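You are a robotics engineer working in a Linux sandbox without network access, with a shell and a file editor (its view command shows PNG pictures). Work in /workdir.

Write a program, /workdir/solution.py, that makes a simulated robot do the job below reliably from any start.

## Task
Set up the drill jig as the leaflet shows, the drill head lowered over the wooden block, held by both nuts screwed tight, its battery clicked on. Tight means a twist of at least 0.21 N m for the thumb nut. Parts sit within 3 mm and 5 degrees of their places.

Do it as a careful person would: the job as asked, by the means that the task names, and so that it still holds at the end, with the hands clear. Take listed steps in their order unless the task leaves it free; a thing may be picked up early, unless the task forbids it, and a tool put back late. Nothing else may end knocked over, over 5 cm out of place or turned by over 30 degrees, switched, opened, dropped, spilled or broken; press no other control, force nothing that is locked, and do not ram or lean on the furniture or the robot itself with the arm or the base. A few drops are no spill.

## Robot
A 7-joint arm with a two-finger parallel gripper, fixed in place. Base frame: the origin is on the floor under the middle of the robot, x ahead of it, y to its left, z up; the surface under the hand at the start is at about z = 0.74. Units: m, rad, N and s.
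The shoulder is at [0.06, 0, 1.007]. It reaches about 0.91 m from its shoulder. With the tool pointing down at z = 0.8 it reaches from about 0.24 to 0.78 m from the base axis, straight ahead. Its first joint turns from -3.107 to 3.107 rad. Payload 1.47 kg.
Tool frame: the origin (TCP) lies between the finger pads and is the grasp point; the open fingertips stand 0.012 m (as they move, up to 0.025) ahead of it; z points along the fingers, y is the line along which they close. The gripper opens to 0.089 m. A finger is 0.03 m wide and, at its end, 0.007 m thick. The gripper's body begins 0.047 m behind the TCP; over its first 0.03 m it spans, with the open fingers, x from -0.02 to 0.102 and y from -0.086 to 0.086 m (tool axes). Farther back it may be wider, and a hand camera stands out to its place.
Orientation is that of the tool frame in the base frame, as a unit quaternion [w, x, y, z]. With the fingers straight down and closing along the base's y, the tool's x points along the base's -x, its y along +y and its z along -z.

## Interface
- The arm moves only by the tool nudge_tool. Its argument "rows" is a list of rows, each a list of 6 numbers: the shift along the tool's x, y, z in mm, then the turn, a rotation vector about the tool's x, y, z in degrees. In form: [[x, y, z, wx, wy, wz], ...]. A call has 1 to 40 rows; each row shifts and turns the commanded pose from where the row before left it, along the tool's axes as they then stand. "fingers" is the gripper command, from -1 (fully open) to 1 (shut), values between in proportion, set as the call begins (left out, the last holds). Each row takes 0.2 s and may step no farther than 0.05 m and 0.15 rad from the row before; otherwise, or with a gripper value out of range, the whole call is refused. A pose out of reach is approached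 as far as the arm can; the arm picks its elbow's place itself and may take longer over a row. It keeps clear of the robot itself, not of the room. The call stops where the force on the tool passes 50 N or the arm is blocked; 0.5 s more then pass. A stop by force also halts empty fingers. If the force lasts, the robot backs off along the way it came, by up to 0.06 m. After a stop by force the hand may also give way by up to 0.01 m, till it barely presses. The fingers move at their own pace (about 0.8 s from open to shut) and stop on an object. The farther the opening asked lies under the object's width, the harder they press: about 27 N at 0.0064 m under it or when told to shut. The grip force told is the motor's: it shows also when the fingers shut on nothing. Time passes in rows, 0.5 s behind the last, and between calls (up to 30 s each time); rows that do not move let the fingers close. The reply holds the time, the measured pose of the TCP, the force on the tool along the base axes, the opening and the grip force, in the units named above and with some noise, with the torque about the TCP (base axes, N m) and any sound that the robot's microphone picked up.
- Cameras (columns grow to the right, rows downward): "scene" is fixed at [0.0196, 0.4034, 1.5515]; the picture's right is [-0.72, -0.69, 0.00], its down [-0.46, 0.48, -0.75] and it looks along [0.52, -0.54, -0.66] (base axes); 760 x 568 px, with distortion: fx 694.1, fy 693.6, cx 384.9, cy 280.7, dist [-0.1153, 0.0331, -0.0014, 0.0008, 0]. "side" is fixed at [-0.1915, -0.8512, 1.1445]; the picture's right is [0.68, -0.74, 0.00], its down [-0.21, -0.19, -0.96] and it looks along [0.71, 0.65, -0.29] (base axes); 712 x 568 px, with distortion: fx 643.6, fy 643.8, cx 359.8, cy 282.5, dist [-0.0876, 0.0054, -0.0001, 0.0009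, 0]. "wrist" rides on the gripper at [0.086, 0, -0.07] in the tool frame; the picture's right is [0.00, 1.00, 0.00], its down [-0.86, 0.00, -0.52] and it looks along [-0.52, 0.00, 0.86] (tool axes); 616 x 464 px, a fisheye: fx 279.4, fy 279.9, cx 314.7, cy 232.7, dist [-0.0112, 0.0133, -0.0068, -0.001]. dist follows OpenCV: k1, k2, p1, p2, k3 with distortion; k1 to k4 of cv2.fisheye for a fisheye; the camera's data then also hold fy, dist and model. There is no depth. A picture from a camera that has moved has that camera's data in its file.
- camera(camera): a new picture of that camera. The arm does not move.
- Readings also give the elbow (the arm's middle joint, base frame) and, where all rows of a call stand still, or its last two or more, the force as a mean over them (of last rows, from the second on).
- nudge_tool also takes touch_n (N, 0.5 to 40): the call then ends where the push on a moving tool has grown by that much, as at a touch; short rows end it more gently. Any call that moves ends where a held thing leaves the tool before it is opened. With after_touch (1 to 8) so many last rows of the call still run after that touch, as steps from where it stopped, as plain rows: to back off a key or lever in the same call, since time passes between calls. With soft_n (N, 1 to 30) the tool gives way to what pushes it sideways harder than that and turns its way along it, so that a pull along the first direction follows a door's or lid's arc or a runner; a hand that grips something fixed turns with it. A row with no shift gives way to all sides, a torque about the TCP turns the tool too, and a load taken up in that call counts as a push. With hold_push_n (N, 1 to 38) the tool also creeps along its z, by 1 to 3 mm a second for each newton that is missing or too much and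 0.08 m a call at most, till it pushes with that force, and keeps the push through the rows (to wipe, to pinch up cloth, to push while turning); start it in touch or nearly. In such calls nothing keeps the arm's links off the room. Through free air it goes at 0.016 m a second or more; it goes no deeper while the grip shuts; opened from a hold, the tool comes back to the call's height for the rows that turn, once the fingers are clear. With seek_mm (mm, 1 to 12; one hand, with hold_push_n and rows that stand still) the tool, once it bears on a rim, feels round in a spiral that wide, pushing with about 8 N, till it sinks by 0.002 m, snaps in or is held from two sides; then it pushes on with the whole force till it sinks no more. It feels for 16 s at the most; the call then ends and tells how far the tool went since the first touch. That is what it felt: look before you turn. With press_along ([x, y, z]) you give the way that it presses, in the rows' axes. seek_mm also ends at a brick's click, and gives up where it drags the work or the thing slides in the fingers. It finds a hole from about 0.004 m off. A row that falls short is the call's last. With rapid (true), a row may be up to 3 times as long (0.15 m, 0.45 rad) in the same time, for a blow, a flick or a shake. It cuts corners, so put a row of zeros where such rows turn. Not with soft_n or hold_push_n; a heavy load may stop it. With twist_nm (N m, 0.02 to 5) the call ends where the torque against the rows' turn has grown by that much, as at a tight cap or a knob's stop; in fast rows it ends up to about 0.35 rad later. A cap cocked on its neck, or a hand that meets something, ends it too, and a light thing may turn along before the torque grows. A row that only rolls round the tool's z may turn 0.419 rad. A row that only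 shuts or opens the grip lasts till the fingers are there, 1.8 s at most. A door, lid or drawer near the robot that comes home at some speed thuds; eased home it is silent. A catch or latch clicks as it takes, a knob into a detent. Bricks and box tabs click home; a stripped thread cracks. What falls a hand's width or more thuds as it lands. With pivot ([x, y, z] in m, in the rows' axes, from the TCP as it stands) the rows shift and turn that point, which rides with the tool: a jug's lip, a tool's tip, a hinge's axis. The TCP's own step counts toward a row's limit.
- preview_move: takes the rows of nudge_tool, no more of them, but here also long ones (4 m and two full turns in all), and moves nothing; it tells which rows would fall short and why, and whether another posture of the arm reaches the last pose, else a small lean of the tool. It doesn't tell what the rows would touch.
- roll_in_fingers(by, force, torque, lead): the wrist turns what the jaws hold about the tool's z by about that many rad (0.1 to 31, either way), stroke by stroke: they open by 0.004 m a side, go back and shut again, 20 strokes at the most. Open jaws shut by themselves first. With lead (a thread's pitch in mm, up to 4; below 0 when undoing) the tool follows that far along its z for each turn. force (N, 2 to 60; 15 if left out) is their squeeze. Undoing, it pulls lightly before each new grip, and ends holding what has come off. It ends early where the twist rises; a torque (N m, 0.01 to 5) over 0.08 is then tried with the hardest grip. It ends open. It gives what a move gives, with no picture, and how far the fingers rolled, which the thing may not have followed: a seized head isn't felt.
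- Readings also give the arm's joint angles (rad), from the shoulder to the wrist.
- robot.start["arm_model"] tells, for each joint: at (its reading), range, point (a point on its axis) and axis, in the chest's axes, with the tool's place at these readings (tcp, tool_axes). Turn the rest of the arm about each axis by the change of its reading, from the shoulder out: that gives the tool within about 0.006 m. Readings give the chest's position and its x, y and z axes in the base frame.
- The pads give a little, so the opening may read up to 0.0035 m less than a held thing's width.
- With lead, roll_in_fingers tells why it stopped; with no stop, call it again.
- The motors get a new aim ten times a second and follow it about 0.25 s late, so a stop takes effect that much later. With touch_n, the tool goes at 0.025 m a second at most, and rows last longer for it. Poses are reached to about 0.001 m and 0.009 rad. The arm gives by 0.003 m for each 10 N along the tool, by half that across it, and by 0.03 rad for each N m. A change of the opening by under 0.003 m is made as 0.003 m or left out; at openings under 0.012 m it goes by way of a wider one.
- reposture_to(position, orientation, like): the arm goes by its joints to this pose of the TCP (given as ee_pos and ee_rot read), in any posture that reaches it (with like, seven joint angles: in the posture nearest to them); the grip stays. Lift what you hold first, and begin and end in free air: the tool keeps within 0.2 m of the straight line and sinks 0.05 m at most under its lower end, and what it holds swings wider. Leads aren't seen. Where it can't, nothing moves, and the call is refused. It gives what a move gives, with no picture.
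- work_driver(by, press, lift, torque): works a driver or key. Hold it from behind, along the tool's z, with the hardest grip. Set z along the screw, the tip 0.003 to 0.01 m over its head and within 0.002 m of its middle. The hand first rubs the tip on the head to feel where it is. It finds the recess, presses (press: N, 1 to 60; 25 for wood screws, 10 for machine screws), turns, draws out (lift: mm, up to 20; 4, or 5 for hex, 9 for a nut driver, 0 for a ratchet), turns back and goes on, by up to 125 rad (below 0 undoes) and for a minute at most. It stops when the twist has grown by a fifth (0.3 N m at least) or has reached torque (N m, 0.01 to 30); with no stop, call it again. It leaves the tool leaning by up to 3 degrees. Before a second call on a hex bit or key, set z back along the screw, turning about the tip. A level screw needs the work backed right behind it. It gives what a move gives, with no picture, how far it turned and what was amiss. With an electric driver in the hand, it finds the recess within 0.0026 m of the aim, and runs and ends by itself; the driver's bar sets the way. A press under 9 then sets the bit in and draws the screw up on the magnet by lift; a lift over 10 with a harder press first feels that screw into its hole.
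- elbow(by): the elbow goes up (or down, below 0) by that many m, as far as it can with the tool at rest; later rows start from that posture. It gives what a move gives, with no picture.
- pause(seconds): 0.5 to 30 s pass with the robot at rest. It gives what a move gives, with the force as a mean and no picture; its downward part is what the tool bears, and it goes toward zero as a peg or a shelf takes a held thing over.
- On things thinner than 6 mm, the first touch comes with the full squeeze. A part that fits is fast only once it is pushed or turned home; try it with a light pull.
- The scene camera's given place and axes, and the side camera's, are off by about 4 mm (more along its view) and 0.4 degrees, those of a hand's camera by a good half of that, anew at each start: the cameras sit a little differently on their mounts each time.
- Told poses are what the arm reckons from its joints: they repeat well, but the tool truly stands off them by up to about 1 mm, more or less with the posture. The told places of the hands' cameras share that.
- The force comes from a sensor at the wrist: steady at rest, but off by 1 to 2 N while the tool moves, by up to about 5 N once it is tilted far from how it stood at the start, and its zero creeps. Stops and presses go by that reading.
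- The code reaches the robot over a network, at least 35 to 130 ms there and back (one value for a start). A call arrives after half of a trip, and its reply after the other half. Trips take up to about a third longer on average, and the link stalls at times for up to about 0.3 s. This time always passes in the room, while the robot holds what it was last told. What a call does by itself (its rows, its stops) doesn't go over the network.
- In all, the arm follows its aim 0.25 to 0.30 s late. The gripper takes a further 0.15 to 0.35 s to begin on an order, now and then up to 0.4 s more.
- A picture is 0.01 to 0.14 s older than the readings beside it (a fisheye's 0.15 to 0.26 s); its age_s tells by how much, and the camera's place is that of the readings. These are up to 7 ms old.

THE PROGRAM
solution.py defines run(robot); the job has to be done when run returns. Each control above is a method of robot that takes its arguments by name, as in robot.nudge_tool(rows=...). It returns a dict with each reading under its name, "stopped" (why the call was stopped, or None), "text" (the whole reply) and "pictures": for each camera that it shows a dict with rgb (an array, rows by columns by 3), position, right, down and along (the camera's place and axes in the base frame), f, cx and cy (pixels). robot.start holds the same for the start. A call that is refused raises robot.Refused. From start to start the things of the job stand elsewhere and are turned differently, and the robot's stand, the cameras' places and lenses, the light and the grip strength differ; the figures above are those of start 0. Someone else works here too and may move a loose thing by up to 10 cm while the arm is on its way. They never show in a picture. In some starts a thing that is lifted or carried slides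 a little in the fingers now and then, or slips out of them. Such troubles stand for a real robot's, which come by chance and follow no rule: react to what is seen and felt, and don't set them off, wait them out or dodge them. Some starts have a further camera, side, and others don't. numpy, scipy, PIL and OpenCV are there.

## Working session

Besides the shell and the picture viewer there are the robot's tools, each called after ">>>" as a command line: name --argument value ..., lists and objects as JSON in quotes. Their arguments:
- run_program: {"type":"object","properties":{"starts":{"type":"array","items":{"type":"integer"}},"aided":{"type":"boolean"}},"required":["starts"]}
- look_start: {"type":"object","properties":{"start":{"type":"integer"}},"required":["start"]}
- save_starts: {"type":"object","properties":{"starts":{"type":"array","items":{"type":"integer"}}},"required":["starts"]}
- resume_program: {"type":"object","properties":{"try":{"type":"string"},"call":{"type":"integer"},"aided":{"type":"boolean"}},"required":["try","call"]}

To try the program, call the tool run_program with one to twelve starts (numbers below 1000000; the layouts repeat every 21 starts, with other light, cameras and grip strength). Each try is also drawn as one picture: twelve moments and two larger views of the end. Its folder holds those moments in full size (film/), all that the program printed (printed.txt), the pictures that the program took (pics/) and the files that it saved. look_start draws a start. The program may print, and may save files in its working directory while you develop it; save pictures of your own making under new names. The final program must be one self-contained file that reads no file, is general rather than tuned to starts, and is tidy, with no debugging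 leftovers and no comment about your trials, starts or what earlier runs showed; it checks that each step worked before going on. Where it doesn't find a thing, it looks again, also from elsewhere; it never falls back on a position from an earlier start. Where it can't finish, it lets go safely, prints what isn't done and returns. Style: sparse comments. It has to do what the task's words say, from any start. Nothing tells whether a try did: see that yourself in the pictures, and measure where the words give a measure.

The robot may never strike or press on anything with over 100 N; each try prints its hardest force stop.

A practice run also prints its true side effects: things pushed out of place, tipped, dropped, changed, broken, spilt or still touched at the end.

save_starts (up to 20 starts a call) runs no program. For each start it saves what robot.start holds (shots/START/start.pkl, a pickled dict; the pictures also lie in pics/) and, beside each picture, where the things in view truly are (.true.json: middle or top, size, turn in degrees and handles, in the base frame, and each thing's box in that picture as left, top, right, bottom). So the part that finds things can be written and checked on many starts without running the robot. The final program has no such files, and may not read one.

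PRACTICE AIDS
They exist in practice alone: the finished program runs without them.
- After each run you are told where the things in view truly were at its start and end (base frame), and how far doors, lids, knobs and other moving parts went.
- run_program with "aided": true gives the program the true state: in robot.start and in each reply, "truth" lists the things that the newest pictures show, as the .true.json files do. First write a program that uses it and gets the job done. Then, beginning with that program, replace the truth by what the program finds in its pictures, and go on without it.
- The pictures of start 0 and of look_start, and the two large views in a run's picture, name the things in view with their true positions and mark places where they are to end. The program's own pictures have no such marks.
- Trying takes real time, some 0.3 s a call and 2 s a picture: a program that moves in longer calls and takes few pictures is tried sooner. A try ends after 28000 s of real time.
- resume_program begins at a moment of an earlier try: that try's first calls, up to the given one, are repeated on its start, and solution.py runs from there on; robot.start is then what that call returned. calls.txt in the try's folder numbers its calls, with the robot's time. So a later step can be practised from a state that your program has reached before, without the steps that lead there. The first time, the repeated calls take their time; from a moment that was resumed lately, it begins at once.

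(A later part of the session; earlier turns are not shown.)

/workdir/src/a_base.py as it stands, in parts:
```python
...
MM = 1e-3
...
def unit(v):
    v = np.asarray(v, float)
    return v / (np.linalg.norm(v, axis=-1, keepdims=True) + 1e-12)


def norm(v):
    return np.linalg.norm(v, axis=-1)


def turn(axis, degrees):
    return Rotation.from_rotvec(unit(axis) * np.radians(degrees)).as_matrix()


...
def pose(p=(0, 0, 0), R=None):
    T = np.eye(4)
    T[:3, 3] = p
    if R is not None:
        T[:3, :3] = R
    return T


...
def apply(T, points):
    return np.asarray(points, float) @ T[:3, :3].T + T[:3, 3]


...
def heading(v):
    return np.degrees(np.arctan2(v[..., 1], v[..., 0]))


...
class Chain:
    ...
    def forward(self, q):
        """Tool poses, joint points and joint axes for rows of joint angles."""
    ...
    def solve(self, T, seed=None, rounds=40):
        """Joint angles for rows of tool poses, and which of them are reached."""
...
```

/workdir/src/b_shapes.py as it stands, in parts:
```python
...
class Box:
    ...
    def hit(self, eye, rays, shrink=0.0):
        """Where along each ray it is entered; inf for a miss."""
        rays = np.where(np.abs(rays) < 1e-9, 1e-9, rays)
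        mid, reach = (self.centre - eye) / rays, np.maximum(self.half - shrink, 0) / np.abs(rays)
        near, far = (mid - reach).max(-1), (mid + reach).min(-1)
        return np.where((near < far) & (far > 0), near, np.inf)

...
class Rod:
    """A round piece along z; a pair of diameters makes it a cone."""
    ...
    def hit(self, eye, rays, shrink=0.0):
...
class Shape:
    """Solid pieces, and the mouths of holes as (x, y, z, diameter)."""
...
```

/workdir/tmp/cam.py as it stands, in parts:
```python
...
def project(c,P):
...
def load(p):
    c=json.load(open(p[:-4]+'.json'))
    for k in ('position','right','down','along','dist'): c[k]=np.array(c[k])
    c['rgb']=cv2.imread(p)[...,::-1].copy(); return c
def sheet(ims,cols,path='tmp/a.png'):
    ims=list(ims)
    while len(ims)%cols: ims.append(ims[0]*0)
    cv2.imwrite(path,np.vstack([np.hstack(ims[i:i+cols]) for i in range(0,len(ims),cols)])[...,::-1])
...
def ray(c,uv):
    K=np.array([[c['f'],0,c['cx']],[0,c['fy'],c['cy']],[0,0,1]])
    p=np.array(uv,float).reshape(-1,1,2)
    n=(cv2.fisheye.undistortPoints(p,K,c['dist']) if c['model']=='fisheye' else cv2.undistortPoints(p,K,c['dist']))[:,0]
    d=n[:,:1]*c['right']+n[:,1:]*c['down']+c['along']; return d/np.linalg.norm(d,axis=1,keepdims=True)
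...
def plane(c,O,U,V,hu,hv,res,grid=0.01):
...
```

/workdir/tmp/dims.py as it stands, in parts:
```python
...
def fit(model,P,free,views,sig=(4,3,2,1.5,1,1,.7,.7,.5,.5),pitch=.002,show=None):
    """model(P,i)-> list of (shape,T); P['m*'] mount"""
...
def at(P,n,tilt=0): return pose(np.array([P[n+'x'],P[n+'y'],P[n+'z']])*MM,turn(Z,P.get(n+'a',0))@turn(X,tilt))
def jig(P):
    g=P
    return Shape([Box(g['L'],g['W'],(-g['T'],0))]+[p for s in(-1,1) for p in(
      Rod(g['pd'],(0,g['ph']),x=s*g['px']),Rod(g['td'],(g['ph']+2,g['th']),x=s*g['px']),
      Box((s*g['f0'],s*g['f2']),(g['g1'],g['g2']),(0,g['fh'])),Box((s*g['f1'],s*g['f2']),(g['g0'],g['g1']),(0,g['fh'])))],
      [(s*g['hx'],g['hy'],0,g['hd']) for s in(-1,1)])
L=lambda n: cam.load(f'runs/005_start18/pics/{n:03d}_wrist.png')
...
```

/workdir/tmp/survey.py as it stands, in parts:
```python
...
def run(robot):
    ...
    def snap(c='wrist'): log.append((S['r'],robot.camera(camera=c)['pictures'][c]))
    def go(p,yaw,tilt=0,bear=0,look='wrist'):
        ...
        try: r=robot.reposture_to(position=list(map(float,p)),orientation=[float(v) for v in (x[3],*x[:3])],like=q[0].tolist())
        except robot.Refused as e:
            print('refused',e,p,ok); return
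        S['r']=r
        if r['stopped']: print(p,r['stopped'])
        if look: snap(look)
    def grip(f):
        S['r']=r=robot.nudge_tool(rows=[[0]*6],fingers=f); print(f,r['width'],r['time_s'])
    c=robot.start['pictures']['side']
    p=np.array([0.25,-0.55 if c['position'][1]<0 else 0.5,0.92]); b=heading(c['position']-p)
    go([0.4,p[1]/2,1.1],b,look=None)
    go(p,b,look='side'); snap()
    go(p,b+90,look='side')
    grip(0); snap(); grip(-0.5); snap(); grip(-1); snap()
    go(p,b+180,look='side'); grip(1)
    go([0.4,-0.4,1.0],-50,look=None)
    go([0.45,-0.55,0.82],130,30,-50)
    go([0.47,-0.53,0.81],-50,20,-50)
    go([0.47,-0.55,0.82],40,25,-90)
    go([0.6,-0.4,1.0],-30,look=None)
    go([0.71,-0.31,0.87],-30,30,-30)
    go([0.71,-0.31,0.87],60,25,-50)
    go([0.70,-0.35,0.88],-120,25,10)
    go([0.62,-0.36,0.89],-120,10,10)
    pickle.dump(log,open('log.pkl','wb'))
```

View /workdir/tmp/a.png

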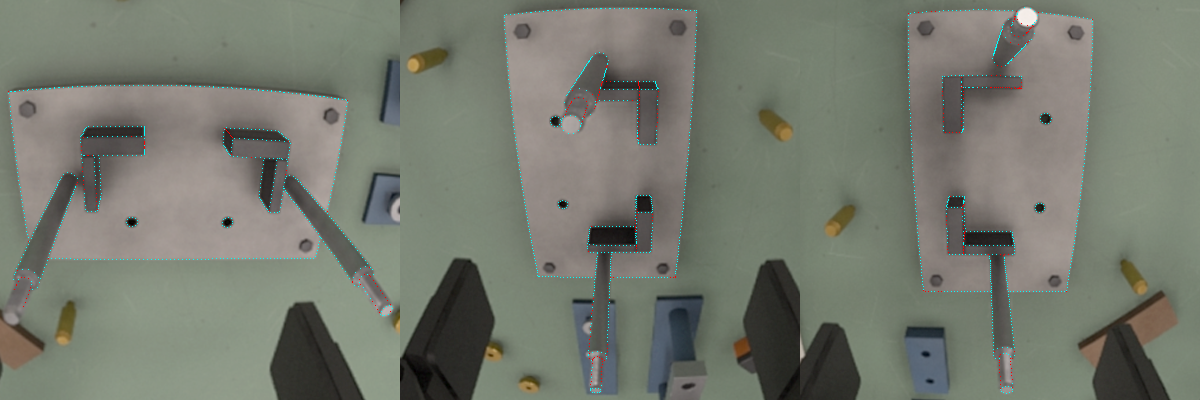

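```bash
cd /workdir; cat > tmp/t.py <<'E'
from dims import *
m=dict(m0=2.12,m1=2.48,m2=0.55,m3=-0.16,m4=0.05,m5=0.12)
G=pickle.load(open('runs/006_start6/log.pkl','rb'))
def S(i): c=dict(G[i][1]); c['tag']='n'; c['shut']=1; return c
def head(g): return Shape([Box(g['bl'],g['bw'],(g['b0'],g['b1'])),Box(g['hl'],g['hw'],(g['b1'],g['h1'])),Rod(g['d0'],(g['z0'],g['b0'])),Rod(g['d1'],(g['z1'],g['z0'])),Rod(5,(-72,g['z1']))]+[Box((s*g['r0'],s*g['r1']),g['rw'],(g['h1'],72)) for s in(-1,1)],[(s*g['ox'],0,z,g['od']) for s in(-1,1) for z in (g['b0'],g['b1'])])
def stand(g): return Shape([Box(g['sl'],g['sw'],(0,8))]+[Rod(g['sd'],(8,g['sh']),x=s*78) for s in(-1,1)])
def tray(g): return Shape([Box(g['tl'],g['tw'],(0,8))]+[Rod(g['wd'],(16,21),x=x) for x in(-75,-25)],[(x,0,21,g['wh']) for x in(-75,-25)])
ims=[]
P=dict(ax=660,ay=-505,az=827,aa=-90,bx=733,by=-323,bz=763,ba=157,bl=188,bw=32,b0=-7,b1=11,hl=50,hw=46,h1=67,d0=26,z0=-22,d1=18,z1=-42,r0=22,r1=25,rw=36,ox=78,od=13,sx=660,sy=-505,sz=740,sa=-90,sl=190,sw=50,sd=22,sh=80,tx=570,ty=-510,tz=740,ta=-90,tl=200,tw=44,wd=24,wh=9)
fr={k:5 for k in P}; fr.update({'n%d'%k:3 if k<3 else .3 for k in range(6)}); P.update(m)
V=[L(26),L(29),L(38),L(21),S(10),S(11),S(12),S(13)]
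P=fit(lambda P,i:[(head(P),at(P,'a')),(stand(P),at(P,'s')),(tray(P),at(P,'t'))] if i<4 else [(head(P),at(P,'b',90))],P,fr,V,show=ims,pitch=.003,sig=(5,4,3,3,2,2,1.5,1,1,.7,.5))
m.update({k:P[k] for k in P if k[0]=='n'}); ims=[ims[i] for i in (0,1,5)]
P=dict(ax=766,ay=-498,az=757,aa=-47,bx=507,by=-581,bz=757,ba=-46,l=39,w=42,l2=39,w2=42,zz=6,h=17)
fr={k:5 for k in P};P.update(m); o=[]
fit(lambda P,i:[(Shape([Box(P['l'],P['w'],(-17,P['zz'])),Box(P['l2'],P['w2'],(P['zz'],P['h']))]),at(P,'b'))],P,fr,[S(7),S(8),S(9)],show=o); ims+=o[2:]
P=dict(ax=711,ay=-211,az=764,bx=462,by=-159,bz=764,d=14,d0=8,z0=-10,z1=21,d1=9)
fr={k:3 for k in P};P.update(m); o=[]
fit(lambda P,i:[(Shape([Rod(P['d0'],(-24,P['z0'])),Rod(P['d'],(P['z0'],P['z1'])),Rod((P['d'],P['d1']),(P['z1'],24))]),at(P,'a'))],P,fr,[L(7),L(10),L(14),L(17),L(21),L(29)],show=o,sig=(2,1.5,1,1,.7,.5,.5)); ims+=o[4:5]
P=dict(ax=665,ay=100,az=740,aa=-90,bx=665,by=-25,bz=740,ba=-90,l=110,w=44,l2=90,w2=40,h=18,d=22,d1=13,z=107,e=30)
fr={k:5 for k in P};P.update(m); o=[]
fit(lambda P,i:[(Shape([Box(P['l'],P['w'],(0,8))]+[Rod(P['d'],(8,P['z']),x=s*P['e']) for s in(-1,1)],[(s*P['e'],0,P['z'],P['d1']) for s in(-1,1)]),at(P,'a')),(Shape([Box(P['l2'],P['w2'],(0,P['h']))]),at(P,'b'))],P,fr,[L(7),L(17),L(47),L(51)],show=o); ims+=o[3:]
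cam.sheet(ims,3)
for n,r in pickle.load(open('runs/005_start18/log.pkl','rb'))[-1].items():
    if n=='truth': print([t for t in r if t['name'] in('leaflet',)])
E
time python3 tmp/t.py; grep -ho '"name": "[a-z ]*"' shots/*/pics/*.true.json | sort | uniq -c
```

```text
rms 0.30 ax=659.72 ay=-504.59 az=827.78 aa=-90.13 bx=734.41 by=-324.31 bz=760.27 ba=157.49 bl=188.64 bw=29.77 b0=-6.69 b1=11.12 hl=48.65 hw=46.05 h1=66.56 d0=27.68 z0=-19.98 d1=17.16 z1=-36.31 r0=21.14 r1=24.46 rw=35.48 ox=78.21 od=12.95 sx=659.67 sy=-504.85 sz=740.70 sa=-90.14 sl=199.84 sw=49.74 sd=21.42 sh=80.01 tx=569.33 ty=-509.46 tz=741.08 ta=-90.15 tl=199.48 tw=44.35 wd=22.84 wh=8.93 n0=1.17 n1=1.42 n2=2.37 n3=0.09 n4=-0.28 n5=-0.26
rms 0.28 ax=766.00 ay=-498.00 az=757.00 aa=-47.00 bx=508.09 by=-582.23 bz=754.74 ba=-45.67 l=37.85 w=40.76 l2=38.17 w2=41.62 zz=5.82 h=17.33
rms 0.25 ax=711.13 ay=-211.35 az=766.10 bx=462.00 by=-159.00 bz=764.00 d=13.59 d0=6.88 z0=-12.15 z1=19.85 d1=9.05
rms 0.26 ax=665.41 ay=99.44 az=741.07 aa=-90.17 bx=660.59 by=-26.92 bz=744.25 ba=-90.24 l=109.89 w=46.03 l2=89.32 w2=35.65 h=12.07 d=21.64 d1=13.42 z=106.52 e=30.33
[{'name': 'leaflet', 'centre': [0.903, -0.093, 0.873], 'size': [0.42, 0.193, 0.265], 'yaw': -99.0, 'tilt': 0, 'foot_top_z': [0.74, 1.005]}]
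    120 "name": "battery pack"
    240 "name": "depth sleeve"
    120 "name": "small drill head"
    240 "name": "stop pin"
    240 "name": "thick washer"
    240 "name": "thumb nut"
    120 "name": "waste board"
    120 "name": "wooden block"
real	0m26.614s
user	0m27.741s
sys	0m0.140s
```

View /workdir/tmp/a.png

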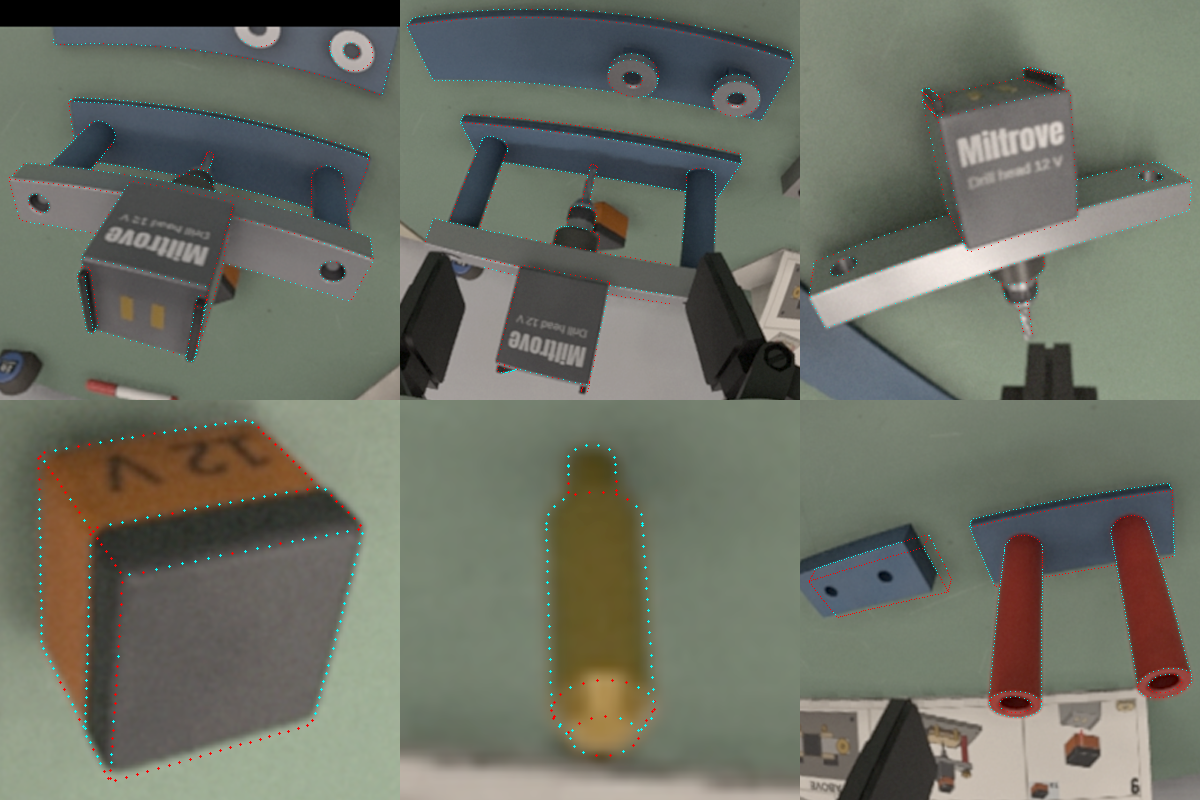

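```bash
cd /workdir; python3 - <<'E'
s=open('tmp/survey.py').read()
a=s.index("    c=robot.start['pictures']['side']"); b=s.index("    pickle.dump")
s=s[:a]+'''    c=robot.start['pictures']['side']
    p=c['position']+0.42*unit(c['along']*[1,1,0])-0.1*Z; b=heading(c['position']-p)
    go(p,b+90,look='side'); grip(0); snap('side')
    go(p,b,look='side'); grip(-1); snap('side'); grip(.6); snap('side');snap()
    go(p,b+180,look='side'); grip(-1)
    go([0.55,-0.1,1.05],0,40)
    lf=[t for t in robot.camera(camera='wrist')['truth'] if t['name']=='leaflet']; print(lf)
    go([0.70,-0.1,0.95],0,70)
    lf=[t for t in robot.camera(camera='wrist')['truth'] if t['name']=='leaflet']; print(lf)
    if lf:
        T=pose(lf[0]['centre'],turn(Z,lf[0]['yaw']))
        go(apply(T,[.13,-.12,-.04]),179,55)
        go(apply(T,[.13,-.12,-.06]),179,40)
'''+s[b:]
open('tmp/survey.py','w').write(s)
E
cat src/a_base.py tmp/survey.py > solution.py; sed -i 's/-.04\]),179,55/-.04]),0,45/; s/-.06\]),179,40/-.07]),0,50/' solution.py
```

```text
(no output)
```

>>> run_program --starts '[0]' --aided true

```text
start 0: the program ran to its end; ended at 29 s after 24 calls; force stops 0; side effects: none; picture: runs/007_start0/film.png
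truly, at the start (base frame, m): waste board middle [0.716, -0.08, 0.746], turned 18.0 degrees; wooden block middle [0.422, 0.019, 0.749], turned -37.0 degrees; stop pin middle [0.679, 0.104, 0.764], turned 142.0 degrees; depth sleeve middle [0.615, 0.18, 0.797], turned -90.0 degrees; thick washer middle [0.52, -0.385, 0.758], turned -90.0 degrees; stop pin middle [0.636, -0.154, 0.764], turned -101.0 degrees; depth sleeve middle [0.615, 0.12, 0.797], turned -90.0 degrees; thick washer middle [0.51, -0.455, 0.75], turned -86.0 degrees; small drill head middle [0.641, -0.456, 0.771], turned -149.0 degrees; thumb nut middle [0.358, -0.435, 0.748], turned -112.0 degrees; thumb nut middle [0.316, -0.527, 0.748], turned 95.0 degrees; battery pack middle [0.665, -0.297, 0.757], turned -151.0 degrees
truly, at the end (base frame, m): waste board middle [0.716, -0.08, 0.746], turned 18.0 degrees; wooden block middle [0.422, 0.019, 0.749], turned -37.0 degrees; stop pin middle [0.679, 0.104, 0.764], turned 142.0 degrees; depth sleeve middle [0.615, 0.18, 0.797], turned -90.0 degrees; thick washer middle [0.52, -0.385, 0.758], turned -90.0 degrees; stop pin middle [0.636, -0.154, 0.764], turned -101.0 degrees; depth sleeve middle [0.615, 0.12, 0.797], turned -90.0 degrees; thick washer middle [0.51, -0.455, 0.75], turned -86.0 degrees; small drill head middle [0.641, -0.456, 0.771], turned -149.0 degrees; thumb nut middle [0.358, -0.435, 0.748], turned -112.0 degrees; thumb nut middle [0.316, -0.527, 0.748], turned 95.0 degrees; battery pack middle [0.665, -0.297, 0.757], turned -151.0 degrees; leaflet middle [0.897, -0.026, 0.873], turned -90.0 degrees; marker pen middle [0.98, -0.52, 0.749], turned -78.0 degrees
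0 0.0439 6.1
-1 0.0889 10.4
0.6 0.0173 12.3
-1 0.0889 18.6
[{'name': 'leaflet', 'centre': [0.897, -0.026, 0.873], 'size': [0.42, 0.193, 0.265], 'yaw': -90.0, 'tilt': 0, 'foot_top_z': [0.74, 1.005]}]
[{'name': 'leaflet', 'centre': [0.897, -0.026, 0.873], 'size': [0.42, 0.193, 0.265], 'yaw': -90.0, 'tilt': 0, 'foot_top_z': [0.74, 1.005]}]
```

```bash
cd /workdir; cat > tmp/t.py <<'E'
from cam import *
from scipy.spatial.transform import Rotation
L=pickle.load(open('runs/007_start0/log.pkl','rb'))
ims=[]
for i,ax in ((1,0),(2,1),(3,1)):
    r,c=L[i]; q=r['ee_rot']; R=Rotation.from_quat(q[1:]+q[:1]).as_matrix()
    ims.append(plane(c,np.array(r['ee_pos'])-R[:,2]*.05+R[:,0]*(.03 if ax==0 else 0),R[:,ax],-R[:,2],.1,.1,.0004)[:500,:500])
sheet(ims,3)
print((L[1][1]['position']-L[1][0]['ee_pos']))
sheet([L[i][1]['rgb'] for i in (8,10)],2,'tmp/b.png')
E
python3 tmp/t.py
```

```text
[-0.3088 -0.2849  0.1001]
```

View /workdir/tmp/a.png

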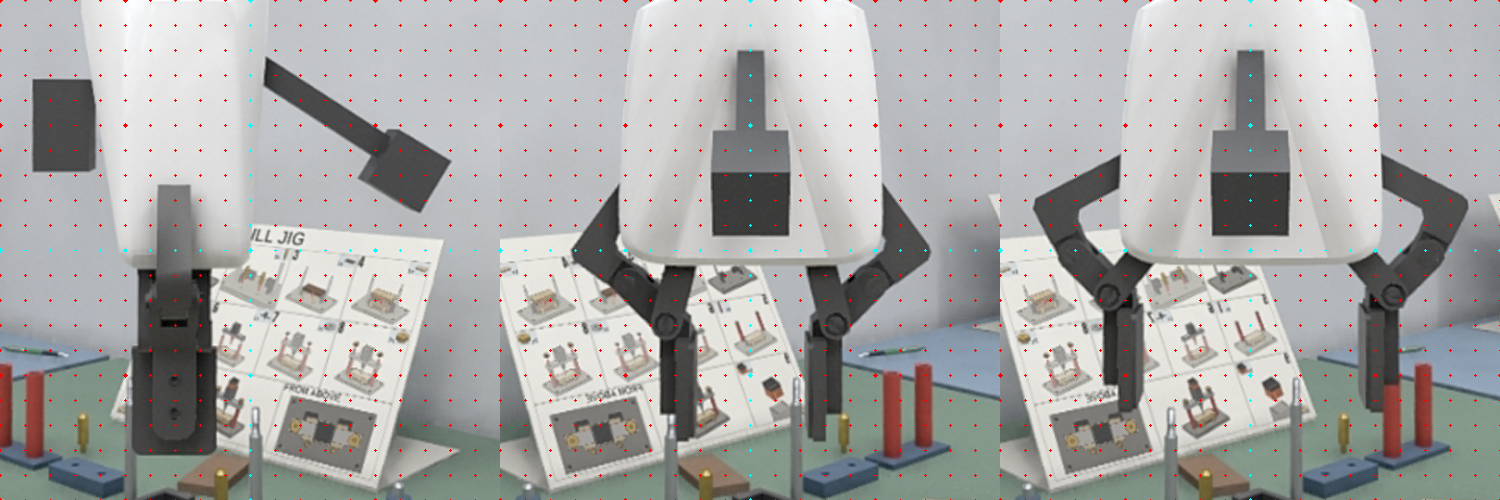

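View /workdir/tmp/b.png

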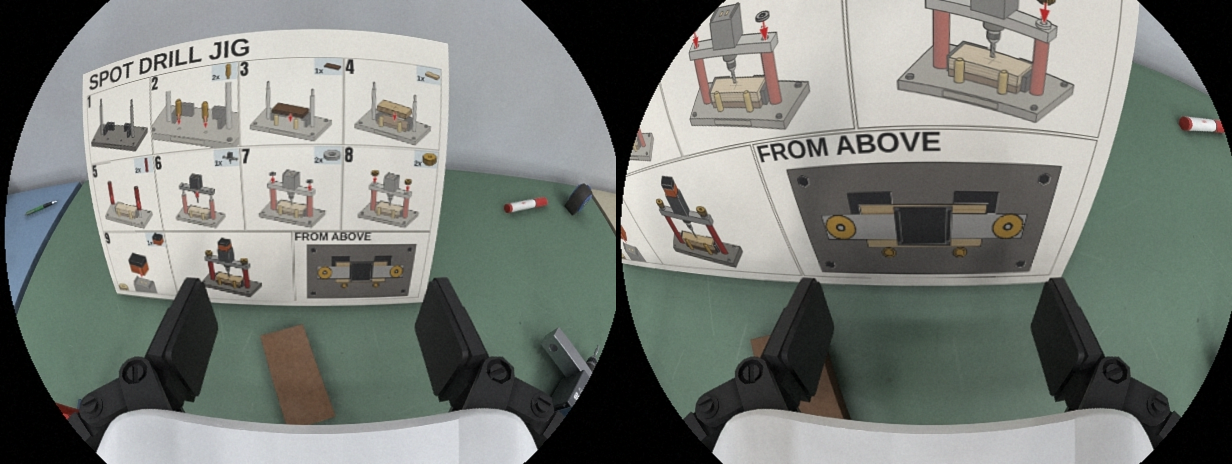

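```bash
cd /workdir; cat > tmp/t.py <<'E'
from cam import *
np.set_printoptions(precision=1,suppress=True)
L=pickle.load(open('runs/007_start0/log.pkl','rb'))
c=L[8][1]
for uv,z in (((83,74),1.005),((448,44),1.005),((117,294),.74),((420,303),.74)):
    d=ray(c,uv)[0]; 
    y=-0.026+(0.21 if uv[0]<300 else -.21); print((c['position']+d*(y-c['position'][1])/d[1])*1000)
a=np.radians(63); V=np.array([np.cos(a),0,np.sin(a)])
def pl(c,u,v,h,res):
    g=np.arange(-h,h,res);A,B=np.meshgrid(g,-g[len(g)//6:-len(g)//6])
    uv=project(c,np.array([.8005,-.026-u,.74])+V*v+A[...,None]*[0,-1,0]+B[...,None]*V).astype('float32')
    return (255*(cv2.remap(c['rgb'],uv[...,0],uv[...,1],cv2.INTER_CUBIC)/255.)**.6).astype('uint8')[:398,:600]
sheet([pl(L[10][1],.125,.05,.03,.0001),pl(L[8][1],-.09,.05,.12,.0004)],2)
E
python3 tmp/t.py
```

```text
[ 949.8  184.  1007.2]
[ 946.6 -236.  1007.7]
[797.6 184.  745.8]
[ 800.5 -236.   739.1]
```

View /workdir/tmp/a.png

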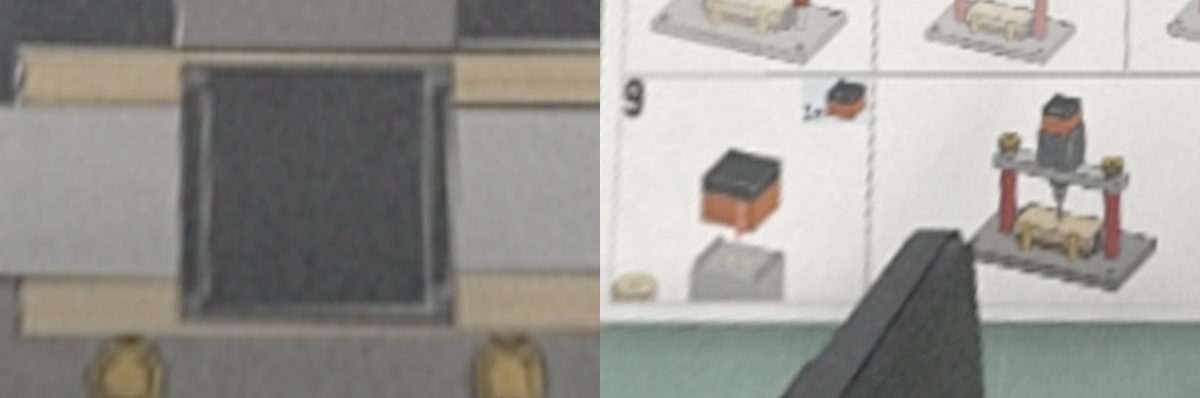

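```bash
cd /workdir; cat > tmp/t.py <<'E'
from cam import *
from scipy.spatial.transform import Rotation
np.set_printoptions(precision=2,suppress=True)
L=pickle.load(open('runs/005_start18/log.pkl','rb'))
st=pickle.load(open('shots/18/start.pkl','rb'))
for r,p in [(st,st)]+list(zip(L,L[1:])):
    if 'wrist' in p['pictures']:
        c=p['pictures']['wrist']; q=r['ee_rot']; R=Rotation.from_quat(q[1:]+q[:1]).as_matrix()
        print((c['position']-r['ee_pos'])@R*1000, Rotation.from_matrix(R.T@np.stack([c['right'],c['down'],c['along']],1)).as_euler('zyx',degrees=True),r['ft_force'],r['torque'])
print(L[1]['text'])
E
python3 tmp/t.py
```

```text
[ 85.36  -0.97 -70.27] [ 90.12 -31.12  -0.03] [0.0, 0.0, 0.0] [0.0, 0.0, 0.0]
[ 85.7    0.83 -70.4 ] [ 90.08 -31.12   0.05] [-0.1, 0.0, -0.1] [0.0, -0.02, 0.0]
[ 85.85   0.88 -70.13] [ 89.97 -31.18  -0.06] [0.0, -0.3, -0.2] [0.03, 0.0, 0.0]
[ 84.7    0.3  -69.96] [ 90.05 -31.17   0.02] [0.0, -0.2, -0.3] [0.02, 0.0, 0.0]
[ 86.5   -0.25 -70.1 ] [ 89.95 -31.18  -0.05] [-0.2, 0.0, -0.4] [-0.01, -0.02, 0.0]
[ 85.59  -0.97 -70.16] [ 90.1  -31.11   0.01] [0.1, -0.3, -0.2] [0.03, 0.02, 0.0]
[ 85.44  -0.98 -70.15] [ 89.98 -31.2   -0.04] [-4.5, 0.9, 4.2] [0.19, 0.02, 0.19]
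[ 85.93  -1.23 -69.7 ] [ 90.03 -31.2   -0.02] [0.5, 0.6, -0.1] [-0.09, 0.07, -0.07]
[ 85.34  -0.95 -69.86] [ 89.99 -31.2    0.01] [0.5, 0.6, -0.4] [-0.08, 0.03, -0.06]
[ 85.55  -1.02 -69.97] [ 89.96 -31.16  -0.06] [0.0, 0.1, -0.1] [-0.01, 0.01, 0.0]
[ 86.3    0.91 -69.59] [ 90.05 -31.13   0.09] [0.6, 0.6, 0.0] [-0.09, 0.08, -0.07]
[ 86.44   0.53 -69.79] [ 90.01 -31.17   0.05] [0.9, 0.8, -0.1] [-0.09, 0.08, -0.14]
[ 86.7   -0.06 -70.26] [ 89.97 -31.19   0.05] [0.1, -0.3, 0.1] [0.04, 0.02, 0.01]
[ 85.6  -1.  -70.1] [ 90.01 -31.22  -0.04] [0.2, 0.2, 0.0] [-0.03, 0.03, 0.0]
[ 85.75   1.27 -70.  ] [ 90.01 -31.18  -0.04] [1.0, 0.9, -0.2] [-0.04, 0.01, -0.12]
time_s: 4.2
ee_pos: [0.5501, -0.2003, 1.0502]
ee_rot: [-0.002, 1.0, 0.003, 0.0]
ft_force: [-0.1, 0.0, -0.1]
mean force: [-0.14, -0.02, -0.11]
torque: [0.0, -0.02, 0.0]
width: 0.0888
grip_force: 0.1
joint angles: [-0.377, 0.175, -0.014, 1.587, 0.005, 1.381, -0.398]
elbow: [0.155, -0.038, 1.286]
chest position: [0.0001, 0.0, 1.0072]
chest axes: [[1.0, 0.0, 0.0], [0.0, 1.0, 0.0], [0.0, 0.0, 1.0]]
```

```bash
cd /workdir; cat > tmp/t.py <<'E'
from dims import *
G=pickle.load(open('runs/005_start18/log.pkl','rb'))
pairs=[(r,p['pictures']['wrist']) for r,p in zip(G,G[1:]) if 'wrist' in p['pictures']]
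Rm=Rotation.from_euler('zyx',[90,-31.17,0],degrees=True).as_matrix()
D=[]
ch=Chain(pickle.load(open('shots/18/start.pkl','rb')))
for r,c in pairs:
    R=np.stack([c['right'],c['down'],c['along']],1)@Rm.T
    D.append(c['position']-r['ee_pos']-R@[.086,0,-.07]); print(np.array(r['ee_pos']),D[-1]*1000,(ch.forward(np.array([r['joint angles']]))[0][0,:3,3]-r['ee_pos'])*1000)
for k in (-1,0,1,2):
    V=[dict(c,position=c['position']-k*d) for (r,c),d in zip(pairs,D)]
    P=dict(jx=585,jy=-250.5,jz=757.5,ja=-90.1,L=229.6,W=129.7,T=.2,pd=11.7,ph=114,td=6.5,th=139.2,px=78,f0=26.2,f1=56.2,f2=63.8,g0=-11.7,g1=26.2,g2=37.8,fh=25.6,hx=35,hy=-32.9,hd=8,
     ax=665,ay=100,az=740,aa=-90,tx=570,ty=-510,tz=740,ta=-90)
    fr={k:10 for k in 'jx jy jz ja ax ay az aa tx ty tz ta'.split()}; fr.update({'m%d'%k:3 if k<3 else .3 for k in range(6)})
    sl=Shape([Box(110,46,(0,8))]+[Rod(21.6,(8,106.7),x=s*30) for s in(-1,1)]); tr=Shape([Box(200,44,(0,8))]+[Rod(23,(16,21),x=x) for x in(-75,-25)],[(x,0,21,9) for x in(-75,-25)]); J=jig(P)
    P.update(m0=2,m1=2,m2=.5)
    fit(lambda P,i:[(J,at(P,'j'))] if i<5 else [(tr,at(P,'t'))] if i<7 else [(sl,at(P,'a'))],P,fr,[V[i] for i in (0,1,2,3,4,7,9,11,12)],sig=(3,2,1.5,1,.7,.5,.5),pitch=.003)
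E
python3 tmp/t.py
```

```text
[ 0.55 -0.2   1.05] [-0.25 -0.72  0.32] [-0.2  -0.37  0.42]
[ 0.6  -0.22  0.93] [-0.17 -0.97  0.14] [0.37 0.21 0.26]
[ 0.6  -0.22  0.93] [ 0.24 -1.31 -0.04] [ 0.08 -0.28  0.79]
[ 0.6  -0.22  0.93] [ 0.17 -0.49  0.11] [-0.02 -0.11  0.14]
[ 0.58 -0.22  0.93] [ 0.36 -1.03  0.09] [ 0.34  0.37 -0.13]
[ 0.58 -0.21  0.9 ] [ 0.61 -0.89  0.27] [0.84 0.76 0.03]
[ 0.64 -0.49  0.97] [ 0.11 -1.21  0.3 ] [-0.24 -0.55  0.31]
[ 0.58 -0.49  0.86] [ 0.6  -0.91  0.49] [0.46 0.05 0.39]
[ 0.45 -0.55  0.82] [ 0.45 -0.91  0.14] [-0.21 -0.78  0.91]
[ 0.64 -0.49  0.96] [-0.08 -0.94 -0.18] [-0.55 -0.6   0.13]
[ 0.77 -0.44  0.87] [ 0.07 -0.65  0.17] [0.39 0.43 0.64]
[0.64 0.07 1.  ] [ 0.1  -0.67  0.29] [-0.17 -1.09 -0.93]
[0.63 0.1  0.89] [ 0.21 -1.03  0.27] [-0.14  0.23 -0.45]
[ 0.78 -0.1   0.88] [-0.08 -1.32 -0.25] [-0.14 -0.28 -0.81]
rms 0.22 jx=585.23 jy=-251.46 jz=754.07 ja=-90.30 ax=665.46 ay=98.57 az=738.21 aa=-90.25 tx=571.75 ty=-511.17 tz=738.53 ta=-90.30 m0=2.24 m1=0.52 m2=3.74 m3=-0.10 m4=0.01 m5=0.19
rms 0.21 jx=585.13 jy=-250.50 jz=754.22 ja=-90.20 ax=665.37 ay=99.59 az=738.31 aa=-90.18 tx=571.33 ty=-510.21 tz=738.28 ta=-90.21 m0=2.24 m1=0.80 m2=3.67 m3=-0.12 m4=0.03 m5=0.11
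rms 0.21 jx=585.03 jy=-249.56 jz=754.45 ja=-90.10 ax=665.27 ay=100.60 az=738.46 aa=-90.09 tx=570.85 ty=-509.27 tz=738.10 ta=-90.11 m0=2.20 m1=1.10 m2=3.55 m3=-0.15 m4=0.05 m5=0.02
rms 0.22 jx=584.92 jy=-248.61 jz=754.70 ja=-90.01 ax=665.17 ay=101.61 az=738.62 aa=-90.00 tx=570.37 ty=-508.35 tz=737.98 ta=-90.02 m0=2.17 m1=1.42 m2=3.42 m3=-0.18 m4=0.07 m5=-0.05
```

```bash
cd /workdir; cat >> src/b_shapes.py <<'E'


BOTH = (-1, 1)
POST, POST_TOP, PLATE = 78, 139.5, 16
PIN_HOLES = [(s * 35, -33) for s in BOTH]
LEAN = pose([0, -0.0965, 0], turn(X, 60.7))

SHAPES = {
    "jig": Shape(
        [Box(229.8, 129.8, (-PLATE, 0), "grey")]
        + [piece for s in BOTH for piece in (
            Rod(11.8, (0, 114), "grey", s * POST), Rod(7.6, (114, POST_TOP), "grey", s * POST),
            Box((s * 26.1, s * 63.9), (26.1, 37.9), (0, 25.8), "grey"),
            Box((s * 56.1, s * 63.9), (-11.9, 26.1), (0, 25.8), "grey"))],
        [(x, y, 0, 8) for x, y in PIN_HOLES]),
    "stand": Shape([Box(200, 50, (0, 8), "blue")] + [Rod(22, (8, 80), "blue", s * POST) for s in BOTH]
                   + [Rod(8, (80, 91), "grey", s * POST) for s in BOTH]),
    "tray": Shape([Box(200, 44, (0, 8), "blue")] + [Box((x - 6, x + 6), 16, (8, 16), "blue") for x in (-75, -25)]),
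    "sleeve rack": Shape([Box(110, 46, (0, 8), "blue")]),
    "pin rack": Shape([Box(90, 40, (0, 17), "blue")]),
    "leaflet": Shape([Box(420, (0, 303), (-2, 0), "grey")]),
    "pin": Shape([Rod(7, (-24, -12), "brass"), Rod(13.8, (-12, 20), "brass"), Rod((13.8, 9), (20, 24), "brass")]),
    "board": Shape([Box(110, 50, 12, "brown")]),
    "block": Shape([Box(110, 50, 18, "wood")]),
    "sleeve": Shape([Rod(21.6, (-49.5, 49.5), "red")], [(0, 0, s * 49.5, 13.4) for s in BOTH]),
    "head": Shape(
        [Box(188, 30, (-7, 11), "grey"), Box(48.7, 46, (11, 66.6), "grey"), Rod(27.7, (-20, -7), "grey"),
         Rod(17.2, (-36.5, -20), "grey"), Rod(5, (-72, -36.5), "grey")]
        + [Box((s * 21.2, s * 24.4), 36, (66.6, 72), "grey") for s in BOTH],
        [(s * POST, 0, z, 13) for s in BOTH for z in (-7, 11)]),
    "washer": Shape([Rod(23, (-2.5, 2.5), "grey")], [(0, 0, s * 2.5, 9) for s in BOTH]),
    "nut": Shape([Rod(29.6, (-8, 8), "brass")], [(0, 0, s * 8, 8.4) for s in BOTH]),
    "battery": Shape([Box(38, 41, (-17, 5.8), "orange"), Box(38.3, 41.7, (5.8, 17), "grey")]),
}
RACKS = ("stand", "tray", "sleeve rack", "pin rack")
PARTS = {"sleeve": 2, "block": 1, "board": 1, "battery": 1, "head": 1, "nut": 2, "pin": 2, "washer": 2}
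ROUND = ("pin", "sleeve", "washer", "nut")


class Thing:
    def __init__(self, kind, T):
        self.kind, self.shape, self.T = kind, SHAPES[kind], T
        self.fitted = False

    @property
    def p(self):
        return self.T[:3, 3]

    def local(self, points):
        return (points - self.p) @ self.T[:3, :3]

    def distance(self, points, far=0.03):
        """Signed distance of the points, capped at far."""
        p = self.local(points)
        near = ((p > self.shape.low - far) & (p < self.shape.high + far)).all(-1)
        out = np.full(p.shape[:-1], far)
        if near.any():
            out[near] = np.minimum(self.shape.distance(p[near]), far)
        return out

    def hides(self, eye, points, shrink=0.0):
        eye, rays = self.local(eye), (points - eye) @ self.T[:3, :3]
        near = norm(np.cross(unit(rays), eye)) < self.shape.radius + 0.005
        out = np.zeros(near.shape, bool)
        if near.any():
            out[near] = self.shape.hit(eye, rays[near], shrink) < 1
        return out


def fingertip(width):
    """How far the fingertips stand ahead of the TCP at this opening."""
    return np.sqrt(0.055 ** 2 - (width / 2 - 0.009) ** 2) - 0.030


def hand_pieces(width):
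    """The hand as (piece, pose in the tool frame, spacing of test points, room it needs)."""
    half, tip = width / 2 / MM, fingertip(width) / MM
    knee, knee_z = np.interp(half, (0, 22, 44.5), (54, 72, 87)), np.interp(half, (0, 22, 44.5), (-44, -50, -68))
    here, pieces = pose(), []
    for s in BOTH:
        pieces += [
            (Box(31, (s * half, s * (half + 7)), (tip - 42, tip)), here, 3.5, 0.5),
            (Box(20, (s * (half + 7), s * (half + 13.5)), (tip - 45, tip - 10)), here, 5, 1.5),
            (Box(29, (s * (half + 3), s * (half + 20)), (tip - 62, tip - 41)), here, 7, 3),
            (Box(22, (s * (half + 20), s * (half + 36)), (tip - 72, tip - 52)), here, 7, 3),
            (Box(14, (s * 45, s * knee), (knee_z - 16, knee_z + 12)), here, 8, 3)]
    return pieces + [
        (Box((-23, 33), 104, (-90, -46)), here, 9, 5),
        (Box((-37, 38), 104, (-150, -90)), here, 12, 6),
        (Box((-57, -32), 34, (-118, -81)), here, 6, 4),
        (Box(27, 25, 25), pose([0.092, 0, -0.0823], turn(Y, -31.2)), 4.5, 3),
        (Box(58, 10, 10), pose([0.060, 0, -0.1075], turn(Y, -31.2)), 4, 3),
        (Rod(86, (-295, -150)), here, 18, 10)]
E
cat > tmp/survey.py <<'E'

import pickle, time
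D=np.diag([1.,-1,-1])
def run(robot):
    ch=Chain(robot.start); log=[]
    S={'r':robot.start}
    def go(T):
        q,ok=ch.solve(T[None])
        x=Rotation.from_matrix(T[:3,:3]).as_quat()
        try: r=robot.reposture_to(position=T[:3,3].tolist(),orientation=[float(v) for v in (x[3],*x[:3])],like=q[0].tolist())
        except robot.Refused as e:
            print('refused',e,ok); return
        if r['stopped']: print(r['stopped'])
        r=robot.pause(seconds=.5); c=robot.camera(camera='wrist')
        log.append((r,c['pictures']['wrist'],c['truth']))
    for x,y in [(.42,.2),(.68,.2),(.68,-.15),(.42,-.15),(.42,-.5),(.68,-.5)]:
        R=turn(Z,heading(np.array([x-.06,y])))@turn(Y,-28)@D
        go(pose(np.array([x,y,1.09])-R@[.086,0,-.07],R))
    o=np.mean([t['centre'] for t in robot.start['truth'] if 'sleeve' in t['name']],0)-[.08,.35,0]
    for a,z in ((-135,.94),(-45,.94),(45,.94),(135,.94)):
        R=turn(Z,heading(o-[.06,0,0])+a)@D
        go(pose([o[0],o[1],z]-R[:,0]*.02,R))
    pickle.dump(log,open('log.pkl','wb'))
E
cat src/a_base.py tmp/survey.py > solution.py
```

```text
(no output)
```

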